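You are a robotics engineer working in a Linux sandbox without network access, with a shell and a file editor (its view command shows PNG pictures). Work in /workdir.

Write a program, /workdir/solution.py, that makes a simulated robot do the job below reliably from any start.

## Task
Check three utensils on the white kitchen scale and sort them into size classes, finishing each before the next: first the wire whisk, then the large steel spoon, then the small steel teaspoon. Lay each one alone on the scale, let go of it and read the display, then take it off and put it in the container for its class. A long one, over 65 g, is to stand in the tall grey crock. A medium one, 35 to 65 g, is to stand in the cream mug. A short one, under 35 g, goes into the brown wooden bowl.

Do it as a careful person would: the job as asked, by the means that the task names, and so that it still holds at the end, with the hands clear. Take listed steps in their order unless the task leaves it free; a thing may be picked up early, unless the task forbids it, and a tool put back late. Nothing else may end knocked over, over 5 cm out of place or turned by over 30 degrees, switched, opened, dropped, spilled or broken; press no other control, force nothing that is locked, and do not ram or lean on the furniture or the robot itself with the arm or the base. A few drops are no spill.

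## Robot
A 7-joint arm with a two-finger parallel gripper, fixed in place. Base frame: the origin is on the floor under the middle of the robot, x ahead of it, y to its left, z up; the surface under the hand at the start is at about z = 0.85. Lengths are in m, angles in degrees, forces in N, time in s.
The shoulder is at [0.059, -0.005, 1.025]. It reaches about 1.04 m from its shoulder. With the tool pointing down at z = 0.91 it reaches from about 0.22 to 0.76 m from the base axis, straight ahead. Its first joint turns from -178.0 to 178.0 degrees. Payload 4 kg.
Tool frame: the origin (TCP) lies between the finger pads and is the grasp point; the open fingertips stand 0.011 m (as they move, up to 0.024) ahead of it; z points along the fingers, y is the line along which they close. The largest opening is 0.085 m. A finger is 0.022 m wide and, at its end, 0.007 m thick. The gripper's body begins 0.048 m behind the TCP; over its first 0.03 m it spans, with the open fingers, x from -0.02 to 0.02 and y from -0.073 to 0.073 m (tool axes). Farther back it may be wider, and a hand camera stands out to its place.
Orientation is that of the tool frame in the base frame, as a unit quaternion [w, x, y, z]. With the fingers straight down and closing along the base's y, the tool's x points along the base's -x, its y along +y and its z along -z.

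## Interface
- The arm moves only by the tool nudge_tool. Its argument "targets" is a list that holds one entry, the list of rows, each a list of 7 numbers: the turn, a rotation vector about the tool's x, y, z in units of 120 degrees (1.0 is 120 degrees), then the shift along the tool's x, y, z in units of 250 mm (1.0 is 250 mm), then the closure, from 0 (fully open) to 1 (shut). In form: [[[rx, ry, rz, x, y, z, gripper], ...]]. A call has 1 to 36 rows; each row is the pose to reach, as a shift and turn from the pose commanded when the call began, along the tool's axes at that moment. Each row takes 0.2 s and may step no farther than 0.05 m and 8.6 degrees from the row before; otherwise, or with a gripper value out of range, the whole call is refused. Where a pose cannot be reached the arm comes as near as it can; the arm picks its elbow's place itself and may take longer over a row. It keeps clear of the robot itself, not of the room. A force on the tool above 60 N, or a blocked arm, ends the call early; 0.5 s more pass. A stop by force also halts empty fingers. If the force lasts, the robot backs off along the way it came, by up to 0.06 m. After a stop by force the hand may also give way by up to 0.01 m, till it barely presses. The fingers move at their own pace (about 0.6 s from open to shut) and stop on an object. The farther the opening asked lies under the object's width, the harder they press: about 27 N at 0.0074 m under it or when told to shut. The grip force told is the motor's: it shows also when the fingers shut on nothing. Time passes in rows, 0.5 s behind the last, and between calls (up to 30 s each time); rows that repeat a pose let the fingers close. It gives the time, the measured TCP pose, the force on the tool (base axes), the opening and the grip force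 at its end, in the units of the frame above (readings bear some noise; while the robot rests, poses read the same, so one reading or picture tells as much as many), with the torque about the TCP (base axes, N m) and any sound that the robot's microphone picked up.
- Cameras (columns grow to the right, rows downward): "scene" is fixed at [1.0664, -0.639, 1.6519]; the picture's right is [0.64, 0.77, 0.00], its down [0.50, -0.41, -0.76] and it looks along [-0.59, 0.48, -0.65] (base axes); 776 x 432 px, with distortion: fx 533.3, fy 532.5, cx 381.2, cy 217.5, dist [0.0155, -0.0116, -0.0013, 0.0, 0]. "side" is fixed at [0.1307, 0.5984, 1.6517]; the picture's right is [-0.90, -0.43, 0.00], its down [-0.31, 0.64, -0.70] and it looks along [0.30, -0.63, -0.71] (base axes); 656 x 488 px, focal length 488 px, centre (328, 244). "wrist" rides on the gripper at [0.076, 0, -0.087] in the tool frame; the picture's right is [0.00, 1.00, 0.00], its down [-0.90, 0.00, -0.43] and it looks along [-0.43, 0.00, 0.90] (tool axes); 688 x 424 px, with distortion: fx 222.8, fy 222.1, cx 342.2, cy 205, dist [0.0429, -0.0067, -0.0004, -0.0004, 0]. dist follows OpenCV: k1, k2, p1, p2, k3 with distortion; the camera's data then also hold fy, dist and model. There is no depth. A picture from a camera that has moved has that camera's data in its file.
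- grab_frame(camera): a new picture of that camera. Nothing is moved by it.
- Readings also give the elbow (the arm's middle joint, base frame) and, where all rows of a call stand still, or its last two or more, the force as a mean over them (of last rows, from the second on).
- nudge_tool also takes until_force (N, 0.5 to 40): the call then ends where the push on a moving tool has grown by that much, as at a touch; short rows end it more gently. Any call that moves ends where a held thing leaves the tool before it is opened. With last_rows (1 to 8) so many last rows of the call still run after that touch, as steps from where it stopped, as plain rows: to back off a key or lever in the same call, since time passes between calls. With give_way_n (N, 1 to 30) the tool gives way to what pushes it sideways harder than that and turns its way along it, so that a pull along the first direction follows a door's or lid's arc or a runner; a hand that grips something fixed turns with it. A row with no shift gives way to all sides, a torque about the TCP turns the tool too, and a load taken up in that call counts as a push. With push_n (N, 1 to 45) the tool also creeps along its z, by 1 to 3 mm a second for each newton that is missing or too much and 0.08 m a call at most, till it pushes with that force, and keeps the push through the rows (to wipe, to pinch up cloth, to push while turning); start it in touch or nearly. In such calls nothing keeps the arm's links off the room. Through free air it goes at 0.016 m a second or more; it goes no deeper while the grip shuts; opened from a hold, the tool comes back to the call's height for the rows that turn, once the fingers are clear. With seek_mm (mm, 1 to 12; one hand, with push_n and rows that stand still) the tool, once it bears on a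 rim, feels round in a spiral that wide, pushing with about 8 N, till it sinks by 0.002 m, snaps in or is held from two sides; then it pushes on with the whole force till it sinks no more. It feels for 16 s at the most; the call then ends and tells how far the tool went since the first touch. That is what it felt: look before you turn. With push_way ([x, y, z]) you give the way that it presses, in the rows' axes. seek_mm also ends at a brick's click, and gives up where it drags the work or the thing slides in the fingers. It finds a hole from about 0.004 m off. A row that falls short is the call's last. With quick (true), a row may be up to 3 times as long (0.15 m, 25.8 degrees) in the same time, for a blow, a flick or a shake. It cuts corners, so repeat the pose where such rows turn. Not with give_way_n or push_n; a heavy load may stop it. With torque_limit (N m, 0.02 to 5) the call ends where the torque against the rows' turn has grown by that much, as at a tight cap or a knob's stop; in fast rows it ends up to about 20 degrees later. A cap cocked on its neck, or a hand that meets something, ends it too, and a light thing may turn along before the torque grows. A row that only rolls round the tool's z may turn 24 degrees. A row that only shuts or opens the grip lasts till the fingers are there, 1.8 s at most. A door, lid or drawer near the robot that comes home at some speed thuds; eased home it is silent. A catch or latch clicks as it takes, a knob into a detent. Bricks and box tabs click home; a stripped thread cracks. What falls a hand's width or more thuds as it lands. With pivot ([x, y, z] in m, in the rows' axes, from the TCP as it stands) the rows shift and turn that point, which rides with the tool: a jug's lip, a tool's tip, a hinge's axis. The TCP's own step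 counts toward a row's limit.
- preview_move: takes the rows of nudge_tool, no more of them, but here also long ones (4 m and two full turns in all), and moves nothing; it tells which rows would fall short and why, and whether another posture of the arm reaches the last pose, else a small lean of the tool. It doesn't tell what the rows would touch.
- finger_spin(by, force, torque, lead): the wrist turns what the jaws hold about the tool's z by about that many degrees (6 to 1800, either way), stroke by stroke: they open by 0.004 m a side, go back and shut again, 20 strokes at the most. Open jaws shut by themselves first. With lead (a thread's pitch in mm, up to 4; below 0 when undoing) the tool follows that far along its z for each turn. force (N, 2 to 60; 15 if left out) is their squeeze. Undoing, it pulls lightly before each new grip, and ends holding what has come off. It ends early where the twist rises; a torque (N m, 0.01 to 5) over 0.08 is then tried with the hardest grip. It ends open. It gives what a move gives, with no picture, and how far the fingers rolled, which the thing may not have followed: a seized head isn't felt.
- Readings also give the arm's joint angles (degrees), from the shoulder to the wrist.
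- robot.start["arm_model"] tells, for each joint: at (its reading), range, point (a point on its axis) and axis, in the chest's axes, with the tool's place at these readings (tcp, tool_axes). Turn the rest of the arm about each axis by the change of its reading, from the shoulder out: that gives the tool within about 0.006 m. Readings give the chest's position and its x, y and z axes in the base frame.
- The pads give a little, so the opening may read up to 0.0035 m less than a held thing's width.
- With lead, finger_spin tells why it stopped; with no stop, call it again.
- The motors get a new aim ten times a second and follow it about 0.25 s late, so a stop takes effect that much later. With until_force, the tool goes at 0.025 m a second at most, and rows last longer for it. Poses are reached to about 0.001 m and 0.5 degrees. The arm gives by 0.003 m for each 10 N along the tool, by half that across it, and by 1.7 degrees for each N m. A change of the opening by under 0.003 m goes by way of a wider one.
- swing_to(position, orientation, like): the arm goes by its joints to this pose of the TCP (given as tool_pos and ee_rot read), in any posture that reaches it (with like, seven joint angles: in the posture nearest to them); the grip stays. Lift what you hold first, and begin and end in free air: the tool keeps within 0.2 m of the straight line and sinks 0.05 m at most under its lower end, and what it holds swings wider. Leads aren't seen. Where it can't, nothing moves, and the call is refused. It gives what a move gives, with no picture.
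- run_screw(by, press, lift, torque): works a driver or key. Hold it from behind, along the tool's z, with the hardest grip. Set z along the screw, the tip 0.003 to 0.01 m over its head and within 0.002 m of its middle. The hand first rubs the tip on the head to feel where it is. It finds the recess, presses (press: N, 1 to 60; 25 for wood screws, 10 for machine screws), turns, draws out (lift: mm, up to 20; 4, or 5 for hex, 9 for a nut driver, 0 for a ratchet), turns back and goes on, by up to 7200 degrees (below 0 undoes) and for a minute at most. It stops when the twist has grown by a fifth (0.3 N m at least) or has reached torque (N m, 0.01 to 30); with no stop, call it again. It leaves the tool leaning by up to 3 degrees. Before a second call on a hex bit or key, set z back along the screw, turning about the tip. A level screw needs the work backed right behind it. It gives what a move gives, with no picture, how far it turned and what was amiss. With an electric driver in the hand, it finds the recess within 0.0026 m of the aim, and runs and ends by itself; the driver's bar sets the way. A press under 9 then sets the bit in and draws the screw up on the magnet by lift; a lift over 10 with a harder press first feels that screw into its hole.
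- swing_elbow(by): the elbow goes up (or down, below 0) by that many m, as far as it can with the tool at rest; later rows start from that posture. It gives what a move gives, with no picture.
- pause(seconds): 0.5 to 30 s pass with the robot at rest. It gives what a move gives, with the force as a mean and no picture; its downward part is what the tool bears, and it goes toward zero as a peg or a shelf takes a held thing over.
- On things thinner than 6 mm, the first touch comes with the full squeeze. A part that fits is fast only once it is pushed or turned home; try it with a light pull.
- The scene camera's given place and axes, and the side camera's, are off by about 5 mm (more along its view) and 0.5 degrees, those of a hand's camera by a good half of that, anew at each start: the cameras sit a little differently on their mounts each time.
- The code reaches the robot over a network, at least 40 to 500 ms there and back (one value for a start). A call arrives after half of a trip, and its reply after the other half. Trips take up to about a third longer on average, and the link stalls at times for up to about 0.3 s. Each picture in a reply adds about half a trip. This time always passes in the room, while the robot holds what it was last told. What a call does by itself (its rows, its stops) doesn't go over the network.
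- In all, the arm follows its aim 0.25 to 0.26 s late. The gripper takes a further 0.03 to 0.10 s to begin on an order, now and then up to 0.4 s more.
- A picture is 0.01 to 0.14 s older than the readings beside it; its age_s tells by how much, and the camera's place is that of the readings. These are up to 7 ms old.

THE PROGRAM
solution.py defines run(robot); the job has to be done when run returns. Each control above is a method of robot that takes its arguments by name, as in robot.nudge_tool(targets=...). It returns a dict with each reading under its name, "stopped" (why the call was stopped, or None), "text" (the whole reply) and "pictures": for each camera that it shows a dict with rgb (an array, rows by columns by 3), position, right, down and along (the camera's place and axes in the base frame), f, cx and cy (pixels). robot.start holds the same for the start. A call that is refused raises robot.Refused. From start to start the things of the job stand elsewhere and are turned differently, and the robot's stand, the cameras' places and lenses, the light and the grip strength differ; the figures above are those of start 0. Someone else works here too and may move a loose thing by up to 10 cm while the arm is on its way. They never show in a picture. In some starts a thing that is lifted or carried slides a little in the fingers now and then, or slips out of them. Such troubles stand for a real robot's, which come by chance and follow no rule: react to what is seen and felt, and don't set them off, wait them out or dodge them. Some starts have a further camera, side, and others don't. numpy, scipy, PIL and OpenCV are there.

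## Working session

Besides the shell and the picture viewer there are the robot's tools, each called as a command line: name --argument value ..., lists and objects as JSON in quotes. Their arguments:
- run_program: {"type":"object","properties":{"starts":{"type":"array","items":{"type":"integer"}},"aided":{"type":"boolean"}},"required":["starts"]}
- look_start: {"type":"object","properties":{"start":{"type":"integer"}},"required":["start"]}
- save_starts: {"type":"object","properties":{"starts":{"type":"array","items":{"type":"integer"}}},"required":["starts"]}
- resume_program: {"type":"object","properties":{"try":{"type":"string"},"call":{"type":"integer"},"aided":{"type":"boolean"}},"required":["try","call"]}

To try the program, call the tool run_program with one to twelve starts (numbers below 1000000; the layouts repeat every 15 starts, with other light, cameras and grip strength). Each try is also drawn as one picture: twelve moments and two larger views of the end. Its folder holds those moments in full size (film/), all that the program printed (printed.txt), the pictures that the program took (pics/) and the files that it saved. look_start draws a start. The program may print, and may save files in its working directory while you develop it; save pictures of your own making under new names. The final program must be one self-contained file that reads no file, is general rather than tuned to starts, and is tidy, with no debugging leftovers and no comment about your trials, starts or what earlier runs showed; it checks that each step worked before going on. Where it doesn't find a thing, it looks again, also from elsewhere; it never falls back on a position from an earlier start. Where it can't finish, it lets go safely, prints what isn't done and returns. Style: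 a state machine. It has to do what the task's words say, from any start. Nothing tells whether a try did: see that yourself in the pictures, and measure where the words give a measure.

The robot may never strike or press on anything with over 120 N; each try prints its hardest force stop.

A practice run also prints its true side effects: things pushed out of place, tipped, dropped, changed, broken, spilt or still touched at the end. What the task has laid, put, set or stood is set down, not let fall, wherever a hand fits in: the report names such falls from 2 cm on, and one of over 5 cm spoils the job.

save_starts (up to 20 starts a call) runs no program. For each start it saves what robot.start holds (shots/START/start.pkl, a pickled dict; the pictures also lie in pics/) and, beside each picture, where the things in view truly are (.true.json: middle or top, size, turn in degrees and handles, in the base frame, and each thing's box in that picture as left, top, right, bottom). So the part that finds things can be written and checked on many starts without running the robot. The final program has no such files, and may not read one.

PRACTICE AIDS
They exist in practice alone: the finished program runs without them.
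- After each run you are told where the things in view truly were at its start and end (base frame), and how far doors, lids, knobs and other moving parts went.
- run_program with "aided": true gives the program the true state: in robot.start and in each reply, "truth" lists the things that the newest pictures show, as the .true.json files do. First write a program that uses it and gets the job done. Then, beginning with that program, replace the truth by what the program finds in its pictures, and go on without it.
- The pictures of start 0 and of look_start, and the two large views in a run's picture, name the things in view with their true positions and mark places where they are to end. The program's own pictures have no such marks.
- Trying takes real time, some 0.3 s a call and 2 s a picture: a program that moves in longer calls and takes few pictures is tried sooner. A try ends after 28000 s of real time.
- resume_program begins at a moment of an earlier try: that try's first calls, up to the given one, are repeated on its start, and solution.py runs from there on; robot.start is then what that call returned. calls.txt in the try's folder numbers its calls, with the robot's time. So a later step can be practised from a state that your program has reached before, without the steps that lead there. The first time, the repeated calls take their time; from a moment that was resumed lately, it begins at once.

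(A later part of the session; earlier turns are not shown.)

View /workdir/tmp/m_scene_0.png

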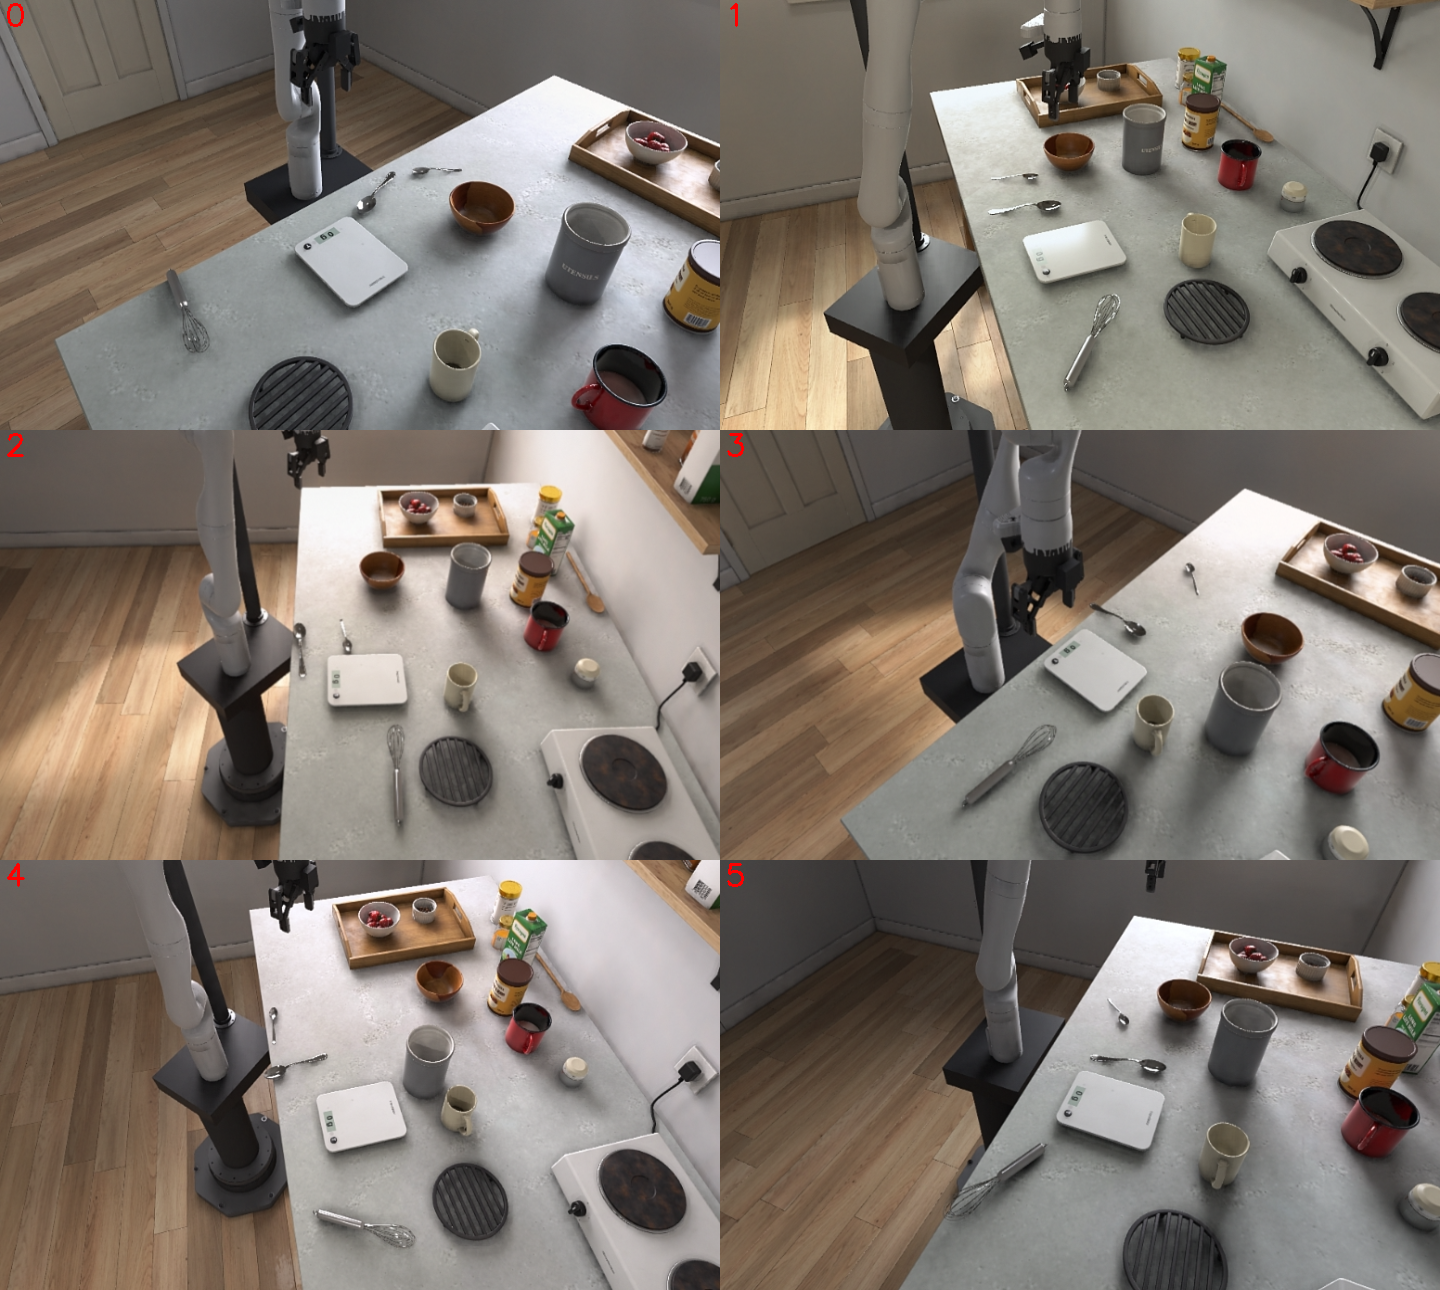

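View /workdir/tmp/m_scene_6.png

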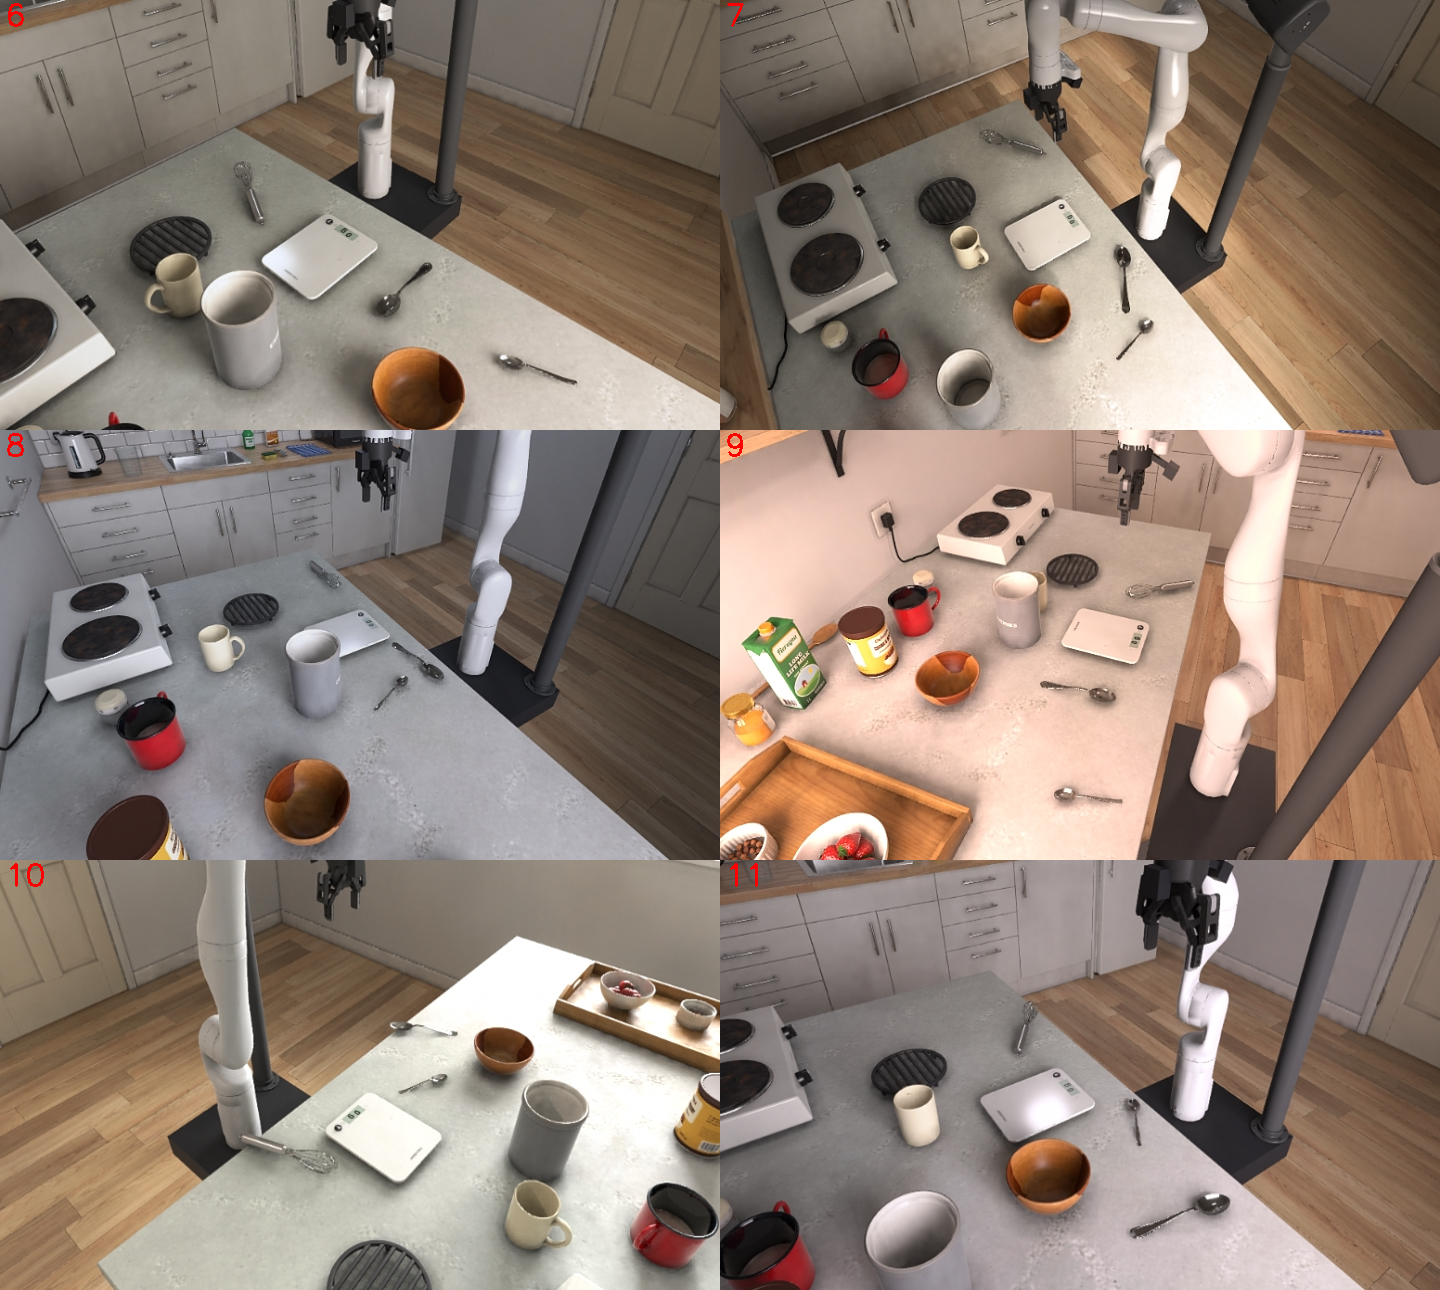

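View /workdir/tmp/m_scene_12.png

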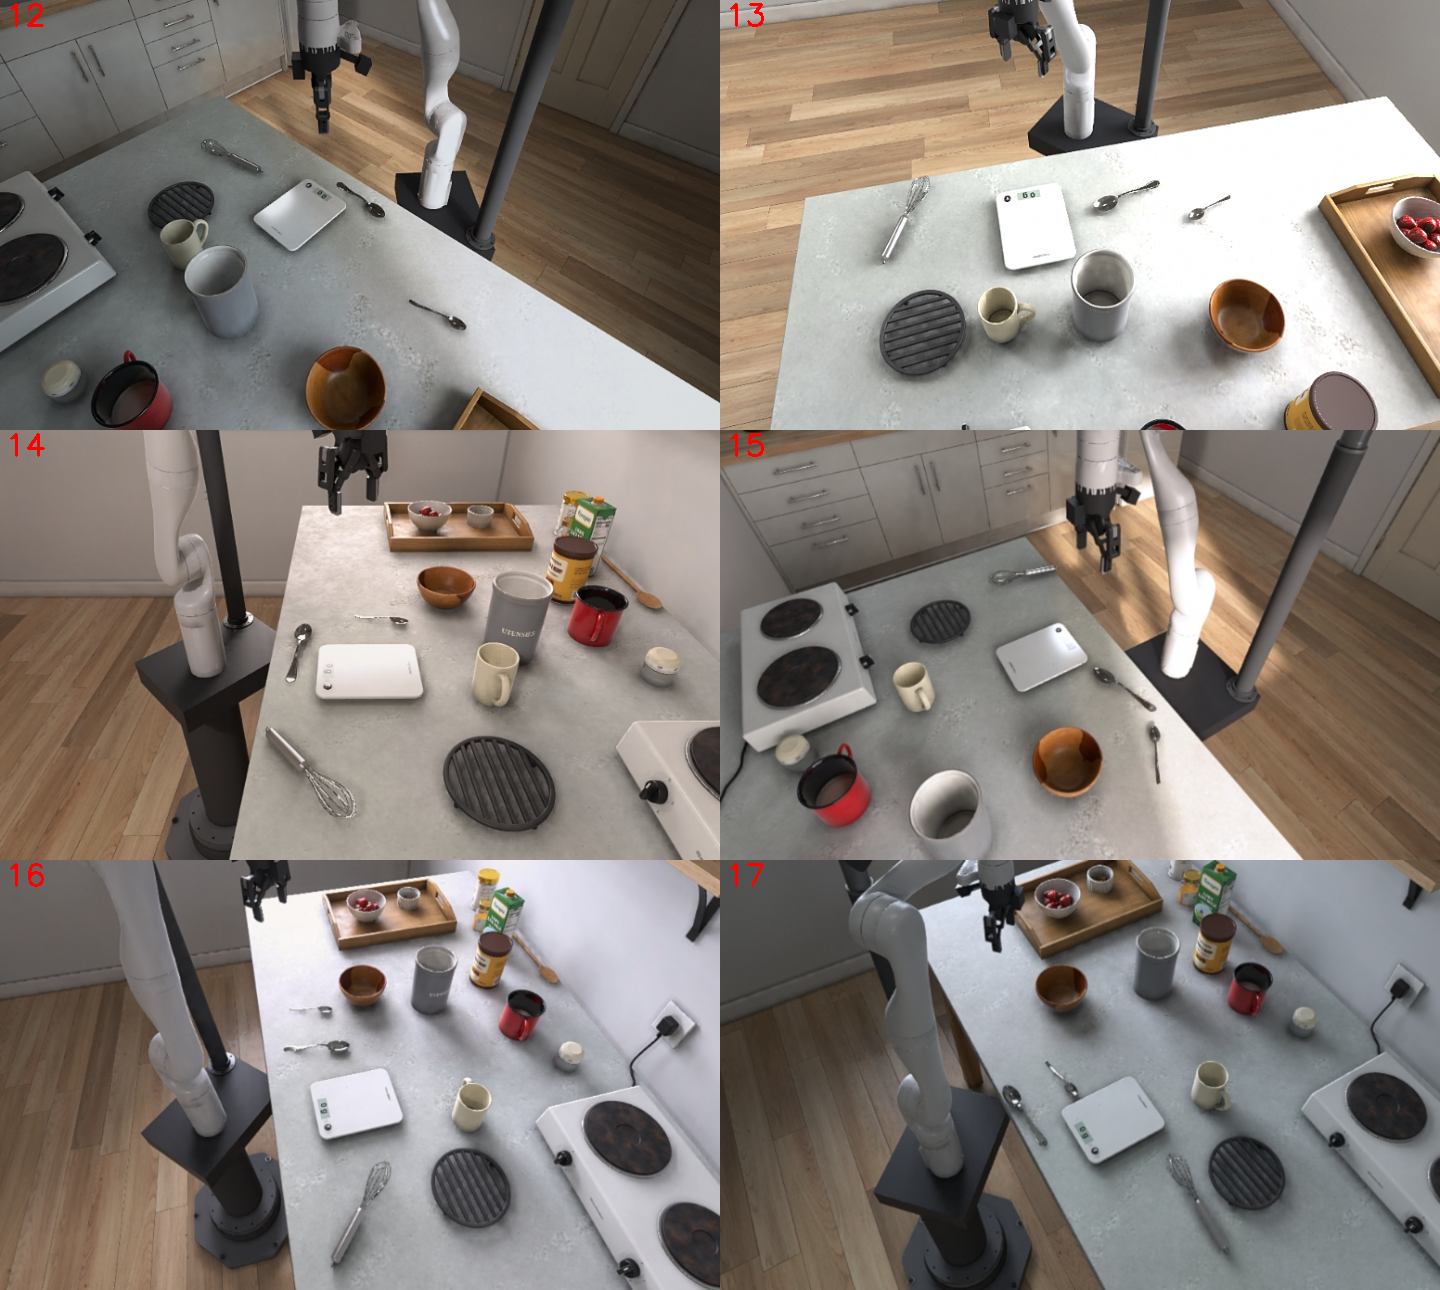

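View /workdir/tmp/m_wrist_0.png

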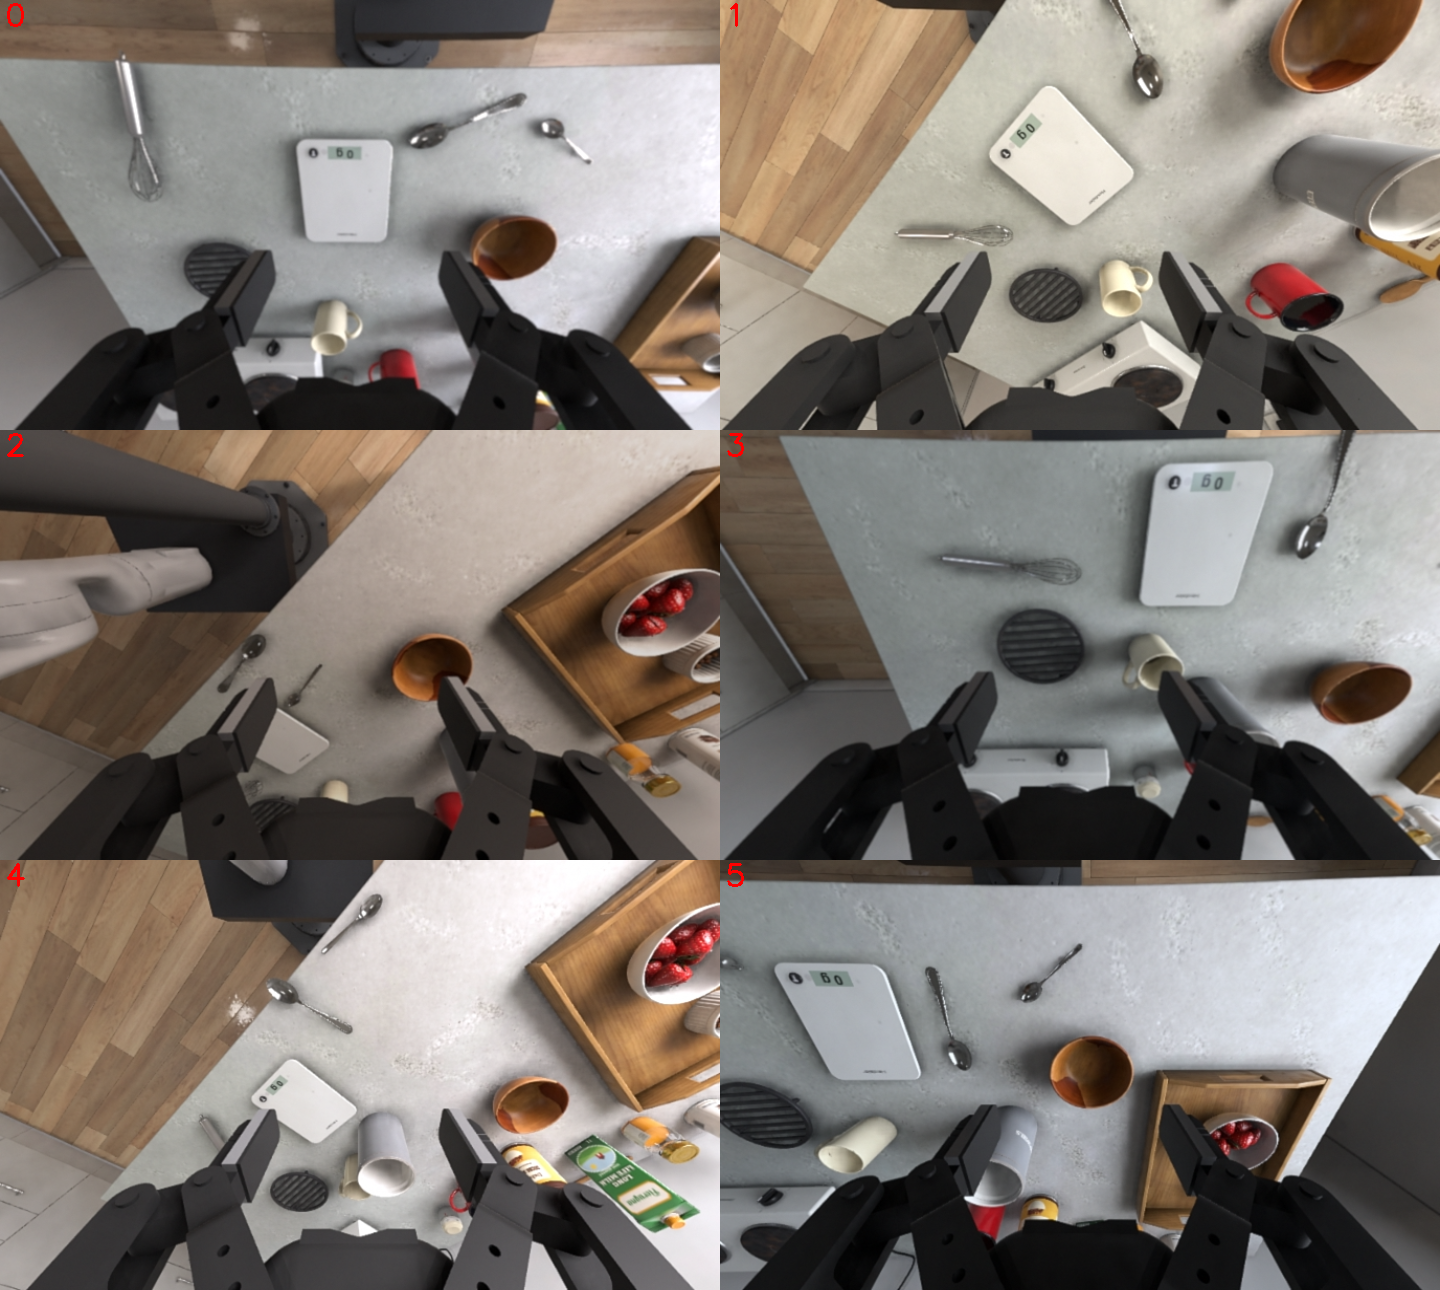

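look_start --start 7

```text
t: 0.0
tool_pos: [0.3502, -0.1368, 1.2009]
ee_rot: [0.0, -0.001, 1.0, -0.001]
ft_force: [-0.6, 0.0, 0.2]
wrist_torque: [0.01, -0.01, -0.02]
grip_width: 0.0853
finger_force: 0.2
joint angles: [1.0, 1.2, 27.4, 77.0, -0.5, 101.9, -153.6]
elbow: [0.0736, -0.0051, 1.4471]
chest position: [0.0, -0.0001, 1.0248]
chest axes: [[1.0, -0.0002, 0.0], [0.0002, 1.0, 0.0], [0.0, 0.0, 1.0]]
pictures: runs/002_start7/pics/000_scene.png, runs/002_start7/pics/000_wrist.png, runs/002_start7/pics/000_side.png
```

```bash
cd /workdir; mkdir -p dev; cat > dev/kin.py <<'E'
import numpy as np
from scipy.spatial.transform import Rotation as Rot

def pose_of(r):
    w,x,y,z=r['ee_rot']
    return np.array(r['tool_pos'],float),Rot.from_quat([x,y,z,w]).as_matrix()
def quat(R):
    x,y,z,w=Rot.from_matrix(R).as_quat(); return [float(w),float(x),float(y),float(z)]
def tool_R(yaw,pitch=0.0):
    c,s=np.cos(yaw),np.sin(yaw)
    R=np.array([[c,s,0],[s,-c,0],[0,0,-1.]])
    return R@Rot.from_rotvec([0,pitch,0]).as_matrix()
def rodr(a,t):
    K=np.array([[0,-a[2],a[1]],[a[2],0,-a[0]],[-a[1],a[0],0]])
    return np.eye(3)+np.sin(t)*K+(1-np.cos(t))*K@K
class Arm:
    def __init__(s,start):
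        m=start['arm_model']; c=np.array(start['chest position']); A=np.array(start['chest axes']).T
        s.at=np.radians(m['at']); s.rng=np.radians(m['range'])
        s.pt=np.array(m['point'])@A.T+c; s.ax=np.array(m['axis'])@A.T
        s.ax/=np.linalg.norm(s.ax,axis=1)[:,None]
        s.tcp=A@np.array(m['tcp'])+c; s.R=A@np.array(m['tool_axes']).T
    def fk(s,q):
        R=np.eye(3); t=np.zeros(3); P=[];X=[]
        for i in range(7):
            P.append(R@s.pt[i]+t); X.append(R@s.ax[i])
            Q=rodr(s.ax[i],q[i]-s.at[i]); t=t+R@(s.pt[i]-Q@s.pt[i]); R=R@Q
        return R@s.tcp+t,R@s.R,np.array(P),np.array(X)
    def ik(s,p,R,q,n=60):
        q=np.array(q,float)
        for k in range(n):
            p0,R0,P,X=s.fk(q)
            e=np.r_[p-p0,0.3*Rot.from_matrix(R@R0.T).as_rotvec()]
            J=np.vstack([np.cross(X,p0-P).T,0.3*X.T])
            Ji=J.T@np.linalg.inv(J@J.T+1e-4*np.eye(6))
            g=np.zeros(7); g[2]=-0.3*q[2]
            dq=Ji@e+(np.eye(7)-Ji@J)@g
            dq*=min(1,0.4/(np.abs(dq).max()+1e-9))
            q=np.clip(q+dq,s.rng[:,0],s.rng[:,1])
            if np.abs(dq).max()<1e-3: break
        return q,np.linalg.norm(e)
E
cat > dev/exp1.py <<'E'
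import pickle,time,os
def run(robot):
    st=robot.start; arm=Arm(st)
    print(os.getcwd())
    out={'start':st,'views':[]}
    for az in (0,-40,45):
        a=np.radians(az)
        R=tool_R(a,np.radians(25)); cam=np.array([0.06+0.40*np.cos(a),0.40*np.sin(a),1.36])
        p=cam-R@np.array([0.076,0,-0.087])
        q,e=arm.ik(p,R,np.radians([az,10,0,70,0,80,0]))
        print('ik',np.degrees(q).round(1),e)
        t=time.time()
        try:
            r=robot.swing_to(position=p.tolist(),orientation=quat(R),like=np.degrees(q).tolist())
            print(r['text'],time.time()-t)
        except robot.Refused as ex: print('refused',ex)
        t=time.time(); r=robot.grab_frame(camera='wrist'); print(r['text'],r.keys(),time.time()-t)
        out['views'].append(r)
    t=time.time()
    r=robot.nudge_tool(targets=[[[0,0,0,0,0,0.1,0],[0,0,0,0,0,0.2,0]]]); print(r['text'],r.keys(),r['pictures'].keys(),time.time()-t)
    r=robot.preview_move(targets=[[[0,0,0,0,0,4,0]]]); print(r)
    r=robot.pause(seconds=2); print(r)
    pickle.dump(out,open('survey.pkl','wb'))
E
cat dev/kin.py dev/exp1.py > solution.py; python3 -c "
import pickle,sys; sys.path.insert(0,'dev')
from kin import *
st=pickle.load(open('shots/0/start.pkl','rb')); a=Arm(st)
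for s in range(20):
    d=pickle.load(open(f'shots/{s}/start.pkl','rb')); p,R,P,X=a.fk(np.radians(d['joint angles'])); print((p-d['tool_pos']).round(4),end=' ')
p,R,P,X=a.fk(np.zeros(7)); print(p.round(3),R.round(2),P.round(3),X.round(2),sep='\n')
"
```

```text
[-0.0002  0.0001  0.    ] [ 0.0006 -0.0001 -0.0007] [ 0.0001  0.0006 -0.0001] [ 0.0002  0.0003 -0.0003] [-0.0003  0.0002 -0.0002] [ 0.0004  0.0009 -0.    ] [-0.0001  0.0003  0.0001] [ 0.0006  0.0006 -0.0001] [ 0.0005  0.0005 -0.0004] [ 0.0001  0.0004 -0.0001] [-0.0006  0.0005  0.0005] [0.     0.0006 0.0001] [ 0.0006 -0.0002  0.0002] [0.0003 0.0003 0.0001] [ 0.0006  0.0002 -0.0001] [0.0004 0.001  0.0002] [ 0.0001  0.     -0.    ] [ 0.0001  0.0004 -0.0008] [0.0002 0.0002 0.    ] [ 0.0005 -0.0002  0.    ] [6.000e-02 1.000e-03 2.069e+00]
[[-1.  0.  0.]
 [-0. -1. -0.]
 [ 0. -0.  1.]]
[[ 6.000e-02  0.000e+00  8.960e-01]
 [ 6.000e-02 -5.000e-03  1.025e+00]
 [ 6.000e-02 -1.200e-02  1.235e+00]
 [ 6.000e-02 -5.000e-03  1.445e+00]
 [ 6.000e-02  1.000e-03  1.654e+00]
 [ 6.000e-02  1.000e-03  1.760e+00]
 [ 6.000e-02  2.000e-03  1.927e+00]]
[[ 0.  0.  1.]
 [-0.  1.  0.]
 [-0. -0. -1.]
 [-0.  1. -0.]
 [ 0. -0. -1.]
 [-0.  1. -0.]
 [-0.  0. -1.]]
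```

View /workdir/runs/002_start7/pics/000_side.png

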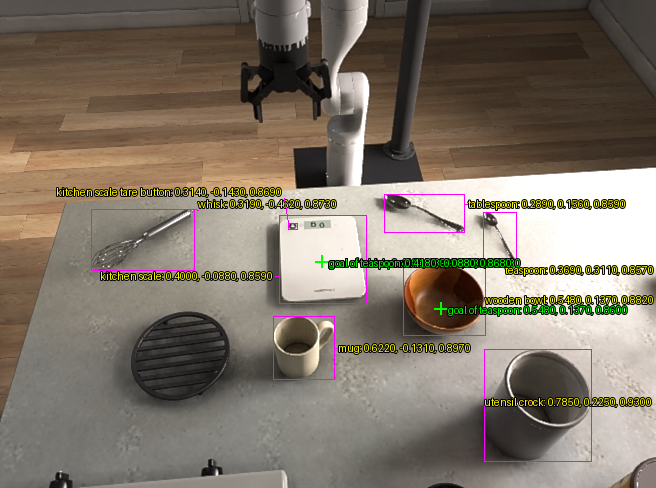

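run_program --starts '[0]' --aided true

```text
start 0: the program ran to its end; ended at 20 s after 9 calls; force stops 0; side effects: none; picture: runs/003_start0/film.png
truly, at the start (base frame, m): whisk middle [0.34, -0.492, 0.873], turned -10.0 degrees; kitchen scale pan top [0.468, -0.148, 0.868], turned -90.0 degrees; utensil crock middle [0.802, 0.189, 0.93], turned 22.0 degrees; tablespoon middle [0.311, 0.059, 0.859], turned -68.0 degrees; mug middle [0.784, -0.169, 0.897], turned 100.0 degrees; teaspoon middle [0.349, 0.244, 0.857], turned -123.0 degrees; wooden bowl middle [0.549, 0.177, 0.882], turned -157.0 degrees; kitchen scale tare button middle [0.364, -0.203, 0.869], slid to -0.0 (shut 0.0, open 0.002); kitchen scale middle [0.45, -0.148, 0.859], turned -90.0 degrees
truly, at the end (base frame, m): whisk middle [0.34, -0.492, 0.873], turned -10.0 degrees; kitchen scale pan top [0.468, -0.148, 0.868], turned -90.0 degrees; utensil crock middle [0.802, 0.189, 0.93], turned 22.0 degrees; tablespoon middle [0.311, 0.059, 0.859], turned -68.0 degrees; mug middle [0.784, -0.169, 0.897], turned 100.0 degrees; teaspoon middle [0.349, 0.244, 0.857], turned -123.0 degrees; wooden bowl middle [0.549, 0.177, 0.882], turned -157.0 degrees
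truly, parts that move: kitchen scale tare button slides from 0 (shut) to 2 (open) mm: -0 at the start, -0 to -0 on the way, -0 at the end
ame': 'mug', 'centre': [0.784, -0.169, 0.897], 'size': [0.116, 0.078, 0.095], 'yaw': 100.0, 'tilt': 0, 'foot_top_z': [0.85, 0.945], 'handles': [[0.774, -0.117, 0.905]]}, {'name': 'teaspoon', 'centre': [0.349, 0.244, 0.857], 'size': [0.14, 0.029, 0.014], 'yaw': -123.0, 'tilt': 0, 'foot_top_z': [0.85, 0.864], 'handles': [[0.36, 0.26, 0.857]]}, {'name': 'wooden bowl', 'centre': [0.549, 0.177, 0.882], 'size': [0.154, 0.154, 0.063], 'yaw': -157.0, 'tilt': 0, 'foot_top_z': [0.85, 0.913]}], 'pictures': {}}
{'stopped': None, 'text': 't: 20.2\ntool_pos: [0.3356, 0.2751, 1.2035]\nee_rot: [-0.082, 0.903, 0.372, 0.199]\nft_force: [-0.5, 0.4, -0.2]\nmean force: [-0.08, -0.01, 0.03]\nwrist_torque: [0.01, 0.03, 0.01]\ngrip_width: 0.0852\nfinger_force: 0.0\njoint angles: [42.2, -7.1, -2.1, 89.4, -0.5, 72.8, 0.6]\nelbow: [0.0243, -0.0392, 1.4419]\nchest position: [0.0001, 0.0002, 1.0247]\nchest axes: [[1.0, 0.0, 0.0], [0.0, 1.0, 0.0], [0.0, 0.0, 1.0]]', 't': 20.2, 'tool_pos': [0.3356, 0.2751, 1.2035], 'ee_rot': [-0.082, 0.903, 0.372, 0.199], 'ft_force': [-0.5, 0.4, -0.2], 'mean force': [-0.08, -0.01, 0.03], 'wrist_torque': [0.01, 0.03, 0.01], 'grip_width': 0.0852, 'finger_force': 0.0, 'joint angles': [42.2, -7.1, -2.1, 89.4, -0.5, 72.8, 0.6], 'elbow': [0.0243, -0.0392, 1.4419], 'chest position': [0.0001, 0.0002, 1.0247], 'chest axes': [[1.0, 0.0, 0.0], [0.0, 1.0, 0.0], [0.0, 0.0, 1.0]], 'truth': [{'name': 'whisk', 'centre': [0.34, -0.492, 0.873], 'size': [0.249, 0.048, 0.046], 'yaw': -10.0, 'tilt': 0, 'foot_top_z': [0.85, 0.896], 'handles': [[0.28, -0.483, 0.864]]}, {'name': 'kitchen scale pan', 'top': [0.468, -0.148, 0.868], 'size': [0.146, 0.14], 'yaw':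 -90.0}, {'name': 'utensil crock', 'centre': [0.802, 0.189, 0.93], 'size': [0.125, 0.122, 0.16], 'yaw': 22.0, 'tilt': 0, 'foot_top_z': [0.85, 1.01]}, {'name': 'tablespoon', 'centre': [0.311, 0.059, 0.859], 'size': [0.198, 0.041, 0.019], 'yaw': -68.0, 'tilt': 0, 'foot_top_z': [0.85, 0.869], 'handles': [[0.3, 0.087, 0.859]]}, {'name': 'mug', 'centre': [0.784, -0.169, 0.897], 'size': [0.116, 0.078, 0.095], 'yaw': 100.0, 'tilt': 0, 'foot_top_z': [0.85, 0.945], 'handles': [[0.774, -0.117, 0.905]]}, {'name': 'teaspoon', 'centre': [0.349, 0.244, 0.857], 'size': [0.14, 0.029, 0.014], 'yaw': -123.0, 'tilt': 0, 'foot_top_z': [0.85, 0.864], 'handles': [[0.36, 0.26, 0.857]]}, {'name': 'wooden bowl', 'centre': [0.549, 0.177, 0.882], 'size': [0.154, 0.154, 0.063], 'yaw': -157.0, 'tilt': 0, 'foot_top_z': [0.85, 0.913]}], 'pictures': {}}
```

```bash
cd /workdir; ls -R runs/003_start0 | head -50; cat runs/003_start0/calls.txt; cut -c1-400 runs/003_start0/printed.txt | head -90
```

```text
runs/003_start0:
calls.txt
film
film.png
pics
printed.txt
solution.py
survey.pkl

runs/003_start0/film:
00_0s.png
01_0s.png
02_9s.png
03_9s.png
04_9s.png
05_9s.png
06_16s.png
07_16s.png
08_16s.png
09_16s.png
10_20s.png
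11_20s.png

runs/003_start0/pics:
000_scene.json
000_scene.png
000_side.json
000_side.png
000_wrist.json
000_wrist.png
003_wrist.json
003_wrist.png
005_wrist.json
005_wrist.png
008_wrist.json
008_wrist.png
1 8.9 s swing_to
2 9.0 s grab_frame
3 11.7 s swing_to
4 11.8 s grab_frame
5 16.4 s swing_to
6 16.5 s grab_frame
7 17.5 s nudge_tool
8 17.6 s preview_move
9 20.2 s pause
/workdir/runs/003_start0
ik [-0.5 -8.8 -0.1 82.4 -0.2 81.5  0.4] 3.36763632261496e-06
t: 8.9
tool_pos: [0.4283, -0.0001, 1.249]
ee_rot: [-0.002, 0.976, 0.0, 0.216]
ft_force: [-0.4, -0.1, -0.1]
wrist_torque: [-0.01, 0.0, 0.02]
grip_width: 0.0852
finger_force: 0.1
joint angles: [1.0, -8.7, 1.3, 82.3, -0.2, 81.5, 0.3]
elbow: [-0.0038, -0.0044, 1.4396]
chest position: [0.0001, 0.0002, 1.0247]
chest axes: [[1.0, 0.0, 0.0], [0.0, 1.0, 0.0], [0.0, 0.0, 1.0]] 3.88793683052063
taken dict_keys(['stopped', 'text', 'taken', 'truth', 'pictures']) 1.405921220779419
ik [-40.5  -8.8  -0.1  82.4  -0.2  81.4   0.4] 3.3536109584922686e-06
t: 11.7
tool_pos: [0.3415, -0.237, 1.249]
ee_rot: [0.072, 0.918, -0.334, 0.203]
ft_force: [-0.7, 0.4, 0.0]
wrist_torque: [0.01, -0.02, 0.0]
grip_width: 0.0852
finger_force: 0.0
joint angles: [-40.4, -8.7, 0.2, 82.3, -0.4, 81.5, 0.6]
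elbow: [0.0091, 0.0366, 1.4413]
chest position: [0.0001, 0.0002, 1.0247]
chest axes: [[1.0, 0.0, 0.0], [0.0, 1.0, 0.0], [0.0, 0.0, 1.0]] 1.5471253395080566
taken dict_keys(['stopped', 'text', 'taken', 'truth', 'pictures']) 0.9988765716552734
ik [44.5 -8.8 -0.1 82.4 -0.2 81.5  0.3] 3.377468788754644e-06
t: 16.4
tool_pos: [0.3203, 0.2605, 1.249]
ee_rot: [-0.082, 0.902, 0.373, 0.199]
ft_force: [1.1, 0.1, 0.0]
wrist_torque: [-0.02, -0.01, 0.02]
grip_width: 0.0852
finger_force: 0.0
joint angles: [42.6, -8.6, -1.7, 82.2, -0.4, 81.6, 0.5]
elbow: [0.0157, -0.0456, 1.441]
chest position: [0.0001, 0.0002, 1.0247]
chest axes: [[1.0, 0.0, 0.0], [0.0, 1.0, 0.0], [0.0, 0.0, 1.0]] 1.6733486652374268
taken dict_keys(['stopped', 'text', 'taken', 'truth', 'pictures']) 1.3187651634216309
t: 17.5
tool_pos: [0.3356, 0.2749, 1.2033]
ee_rot: [-0.082, 0.903, 0.372, 0.199]
ft_force: [0.0, -0.8, -0.7]
wrist_torque: [0.05, 0.02, -0.02]
grip_width: 0.0852
finger_force: 0.0
joint angles: [42.1, -7.1, -2.1, 89.4, -0.5, 72.9, 0.6]
elbow: [0.0243, -0.0392, 1.4419]
joints allow a turn about the tool's z of: [180.0, -180.0]
chest position: [0.0, 0.0002, 1.0247]
chest axes: [[1.0, 0.0, 0.0], [0.0, 1.0, 0.0], [0.0, 0.0, 1.0]] dict_keys(['stopped', 'text', 't', 'tool_pos', 'ee_rot', 'ft_force', 'wrist_torque', 'grip_width', 'finger_force', 'joint angles', 'elbow', "joints allow a turn about the tool's z of", 'chest position', 'chest axes', 'truth', 'pictures']) dict_keys([]) 0.493818998336792
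{'stopped': None, 'text': 'would fall short: row 1 (row 1: joint 4 at its end (1 is at the shoulder); short by 0.095 m and 0.0 degrees; no clear posture reaches the last pose from here)', 'would fall short': 'row 1 (row 1: joint 4 at its end (1 is at the shoulder); short by 0.095 m and 0.0 degrees; no clear posture reaches the last pose from here)', 'truth': [{'name': 'whisk', 'centre': [0.34, -0.
{'stopped': None, 'text': 't: 20.2\ntool_pos: [0.3356, 0.2751, 1.2035]\nee_rot: [-0.082, 0.903, 0.372, 0.199]\nft_force: [-0.5, 0.4, -0.2]\nmean force: [-0.08, -0.01, 0.03]\nwrist_torque: [0.01, 0.03, 0.01]\ngrip_width: 0.0852\nfinger_force: 0.0\njoint angles: [42.2, -7.1, -2.1, 89.4, -0.5, 72.8, 0.6]\nelbow: [0.0243, -0.0392, 1.4419]\nchest position: [0.0001, 0.0002, 1.0247]\nchest axes: [[1.0, 0
```

View /workdir/runs/003_start0/film.png

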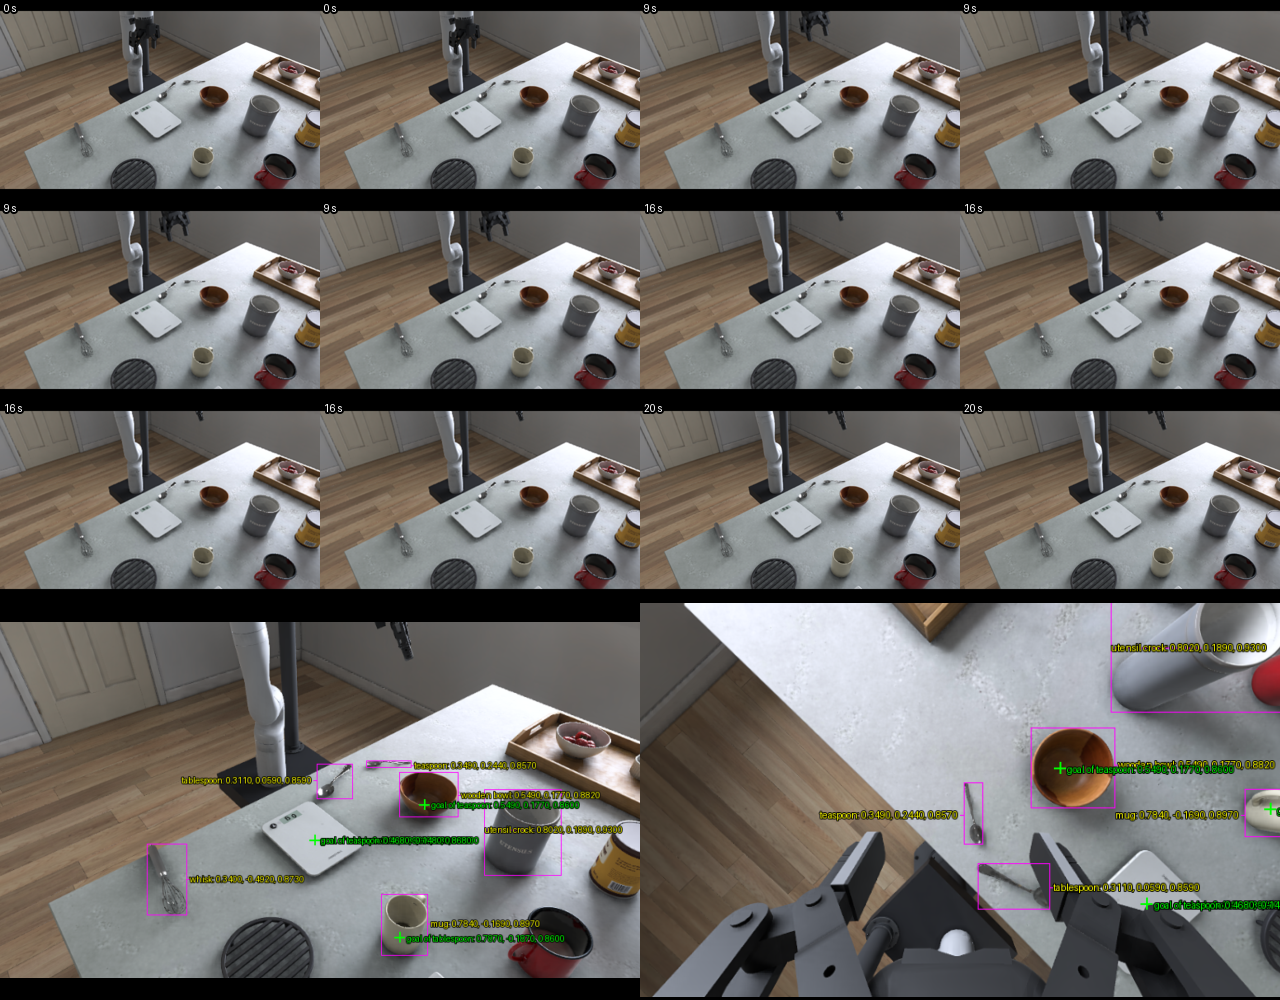

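```bash
cd /workdir; cat > dev/mot0.py <<'E'
import pickle,time,os
LOG=open('log.txt','w')
def log(*a):
    print(*a,file=LOG,flush=True)
class M:
    def __init__(s,robot):
        s.r=robot; s.last=robot.start; s.arm=Arm(robot.start); s.g=0.0; s.pics=[]
    def pose(s): return pose_of(s.last)
    def move(s,p,R=None,g=None,step=0.04,turn=7.0,hold=0,**kw):
        p0,R0=s.pose(); R=R0 if R is None else R
        if g is not None: s.g=g
        d=R0.T@(np.array(p)-p0); w=Rot.from_matrix(R0.T@R).as_rotvec()
        n=max(1,int(np.ceil(max(np.linalg.norm(d)/step,np.degrees(np.linalg.norm(w))/turn))))
        if n>34:
            s.move(p0+R0@d/2,R0@Rot.from_rotvec(w/2).as_matrix(),None,step,turn,0,**kw)
            return s.move(p,R,None,step,turn,hold,**kw)
        rows=[list(np.degrees(w)/120*k/n)+list(d/0.25*k/n)+[s.g] for k in range(1,n+1)]
        rows+=[rows[-1]]*hold
        s.last=s.r.nudge_tool(targets=[[[float(v) for v in r] for r in rows]],**kw); return s.last
    def grip(s,g):
        s.g=g; s.last=s.r.nudge_tool(targets=[[[0,0,0,0,0,0,g]]]); return s.last
    def swing(s,p,R):
        az=np.degrees(np.arctan2(p[1],p[0]-0.06)); yaw=np.degrees(np.arctan2(R[1,0],R[0,0]))
        q,e=s.arm.ik(np.array(p),R,np.radians([az,20,0,80,0,70,(yaw-az+180)%360-180]))
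        s.last=s.r.swing_to(position=list(map(float,p)),orientation=quat(R),like=np.degrees(q).tolist())
    def pic(s,name,cam='wrist'):
        r=s.r.grab_frame(camera=cam); p=r['pictures'][cam]; p['name']=name; p['truth']=r.get('truth'); p['read']={k:v for k,v in s.last.items() if k not in('pictures','truth')}
        s.pics.append(p); pickle.dump(s.pics,open('pics.pkl','wb')); 
        if r.get('truth'): s.T.update({t['name']:t for t in r['truth']})
        return p
    def say(s,tag):
        r=s.last; log(tag,r['t'],r['tool_pos'],r['ft_force'],r.get('mean force'),r['wrist_torque'],r['grip_width'],r['finger_force'],r['joint angles'],r['stopped'],[k for k in r if k not in ('stopped','text','t','tool_pos','ee_rot','ft_force','wrist_torque','grip_width','finger_force','joint angles','elbow','chest position','chest axes','truth','pictures','mean force',"joints allow a turn about the tool's z of")])
CAM=np.array([0.076,0,-0.087])
E
cat > dev/exp2.py <<'E'
def run(robot):
    m=M(robot); m.T={t['name']:t for t in robot.start['truth']}; T=m.T
    R=tool_R(0); m.swing([0.42,0,1.15],R)
    sc=np.array(T['kitchen scale pan']['top'])
    # top views
    for n,h in (('tablespoon',0.17),('teaspoon',0.16),('whisk',0.19),('kitchen scale',0.2)):
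        c=np.array(T[n]['centre']); y=np.radians(T[n]['yaw'])+np.pi/2
        if np.cos(y)<0: y+=np.pi
        R=tool_R(y,np.radians(25)); cam=np.r_[c[:2],0.85+h]-0.02*np.array([np.cos(y),np.sin(y),0])
        m.move(m.pose()[0]*[1,1,0]+[0,0,1.05]); m.move((cam-R@CAM)*[1,1,0]+[0,0,1.05],R); m.move(cam-R@CAM,R); m.say(n); m.pic('top '+n)
    # touch the table at several openings
    R=tool_R(0); m.move(m.pose()[0]*[1,1,0]+[0,0,1.0]); m.move([0.5,-0.36,1.0],R)
    for g in (0,0.4,0.55,0.7,0.85,1.0):
        m.move([0.5,-0.36,0.89],R,g,hold=3); m.move([0.5,-0.36,0.85],R,step=0.004,until_force=3); m.say(f'touch {g}')
        if g in (0.55,): log(m.last['text'])
        m.move([0.5,-0.36,0.89],R); m.pic(f'fingers {g}')
    # press on the scale for digits
    m.move([0.5,-0.36,0.95],R); m.move([sc[0]+0.03,sc[1],0.95],R)
    R=tool_R(np.pi*0.9); m.move([sc[0]+0.0,sc[1],0.95],R); m.move([sc[0],sc[1],0.9],R)
    m.move([sc[0],sc[1],0.87],R,step=0.002,until_force=1.5); m.say('scale touch')
    for k in range(8):
        m.last=robot.pause(seconds=1.5); m.say('press'); m.pic('press')
        m.last=robot.nudge_tool(targets=[[[0,0,0,0,0,0.0003/0.25,1]]])
    m.move([sc[0],sc[1],1.0],R)
E
cat dev/kin.py dev/mot0.py dev/exp2.py > solution.py
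```

```text
(no output)
```

run_program --starts '[0]' --aided true

```text
start 0: the program ran to its end; ended at 106 s after 73 calls; force stops 0; side effects: none; picture: runs/004_start0/film.png
truly, at the start (base frame, m): whisk middle [0.34, -0.492, 0.873], turned -10.0 degrees; kitchen scale pan top [0.468, -0.148, 0.868], turned -90.0 degrees; utensil crock middle [0.802, 0.189, 0.93], turned 22.0 degrees; tablespoon middle [0.311, 0.059, 0.859], turned -68.0 degrees; mug middle [0.784, -0.169, 0.897], turned 100.0 degrees; teaspoon middle [0.349, 0.244, 0.857], turned -123.0 degrees; wooden bowl middle [0.549, 0.177, 0.882], turned -157.0 degrees; kitchen scale tare button middle [0.364, -0.203, 0.869], slid to -0.0 (shut 0.0, open 0.002); kitchen scale middle [0.45, -0.148, 0.859], turned -90.0 degrees
truly, at the end (base frame, m): whisk middle [0.34, -0.492, 0.873], turned -10.0 degrees; kitchen scale pan top [0.468, -0.148, 0.868], turned -90.0 degrees; utensil crock middle [0.802, 0.189, 0.93], turned 22.0 degrees; tablespoon middle [0.311, 0.059, 0.859], turned -68.0 degrees; mug middle [0.784, -0.169, 0.897], turned 100.0 degrees; teaspoon middle [0.349, 0.244, 0.857], turned -123.0 degrees; wooden bowl middle [0.549, 0.177, 0.882], turned -157.0 degrees; kitchen scale middle [0.45, -0.148, 0.859], turned -90.0 degrees; kitchen scale tare button middle [0.364, -0.203, 0.869], slid to -0.0 (shut 0.0, open 0.002); trivet middle [0.655, -0.423, 0.859], turned -86.0 degrees
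truly, parts that move: kitchen scale tare button slides from 0 (shut) to 2 (open) mm: -0 at the start, -0 to -0 on the way, -0 at the end; left hot plate heat dial turns from 210 (shut) to 0 (open) degrees: 210 at the start, 210 to 210 on the way, 210 at the end; right hot plate heat dial turns from 210 (shut) to 0 (open) degrees: 210 at the start, 210 to 210 on the way, 210 at the end
```

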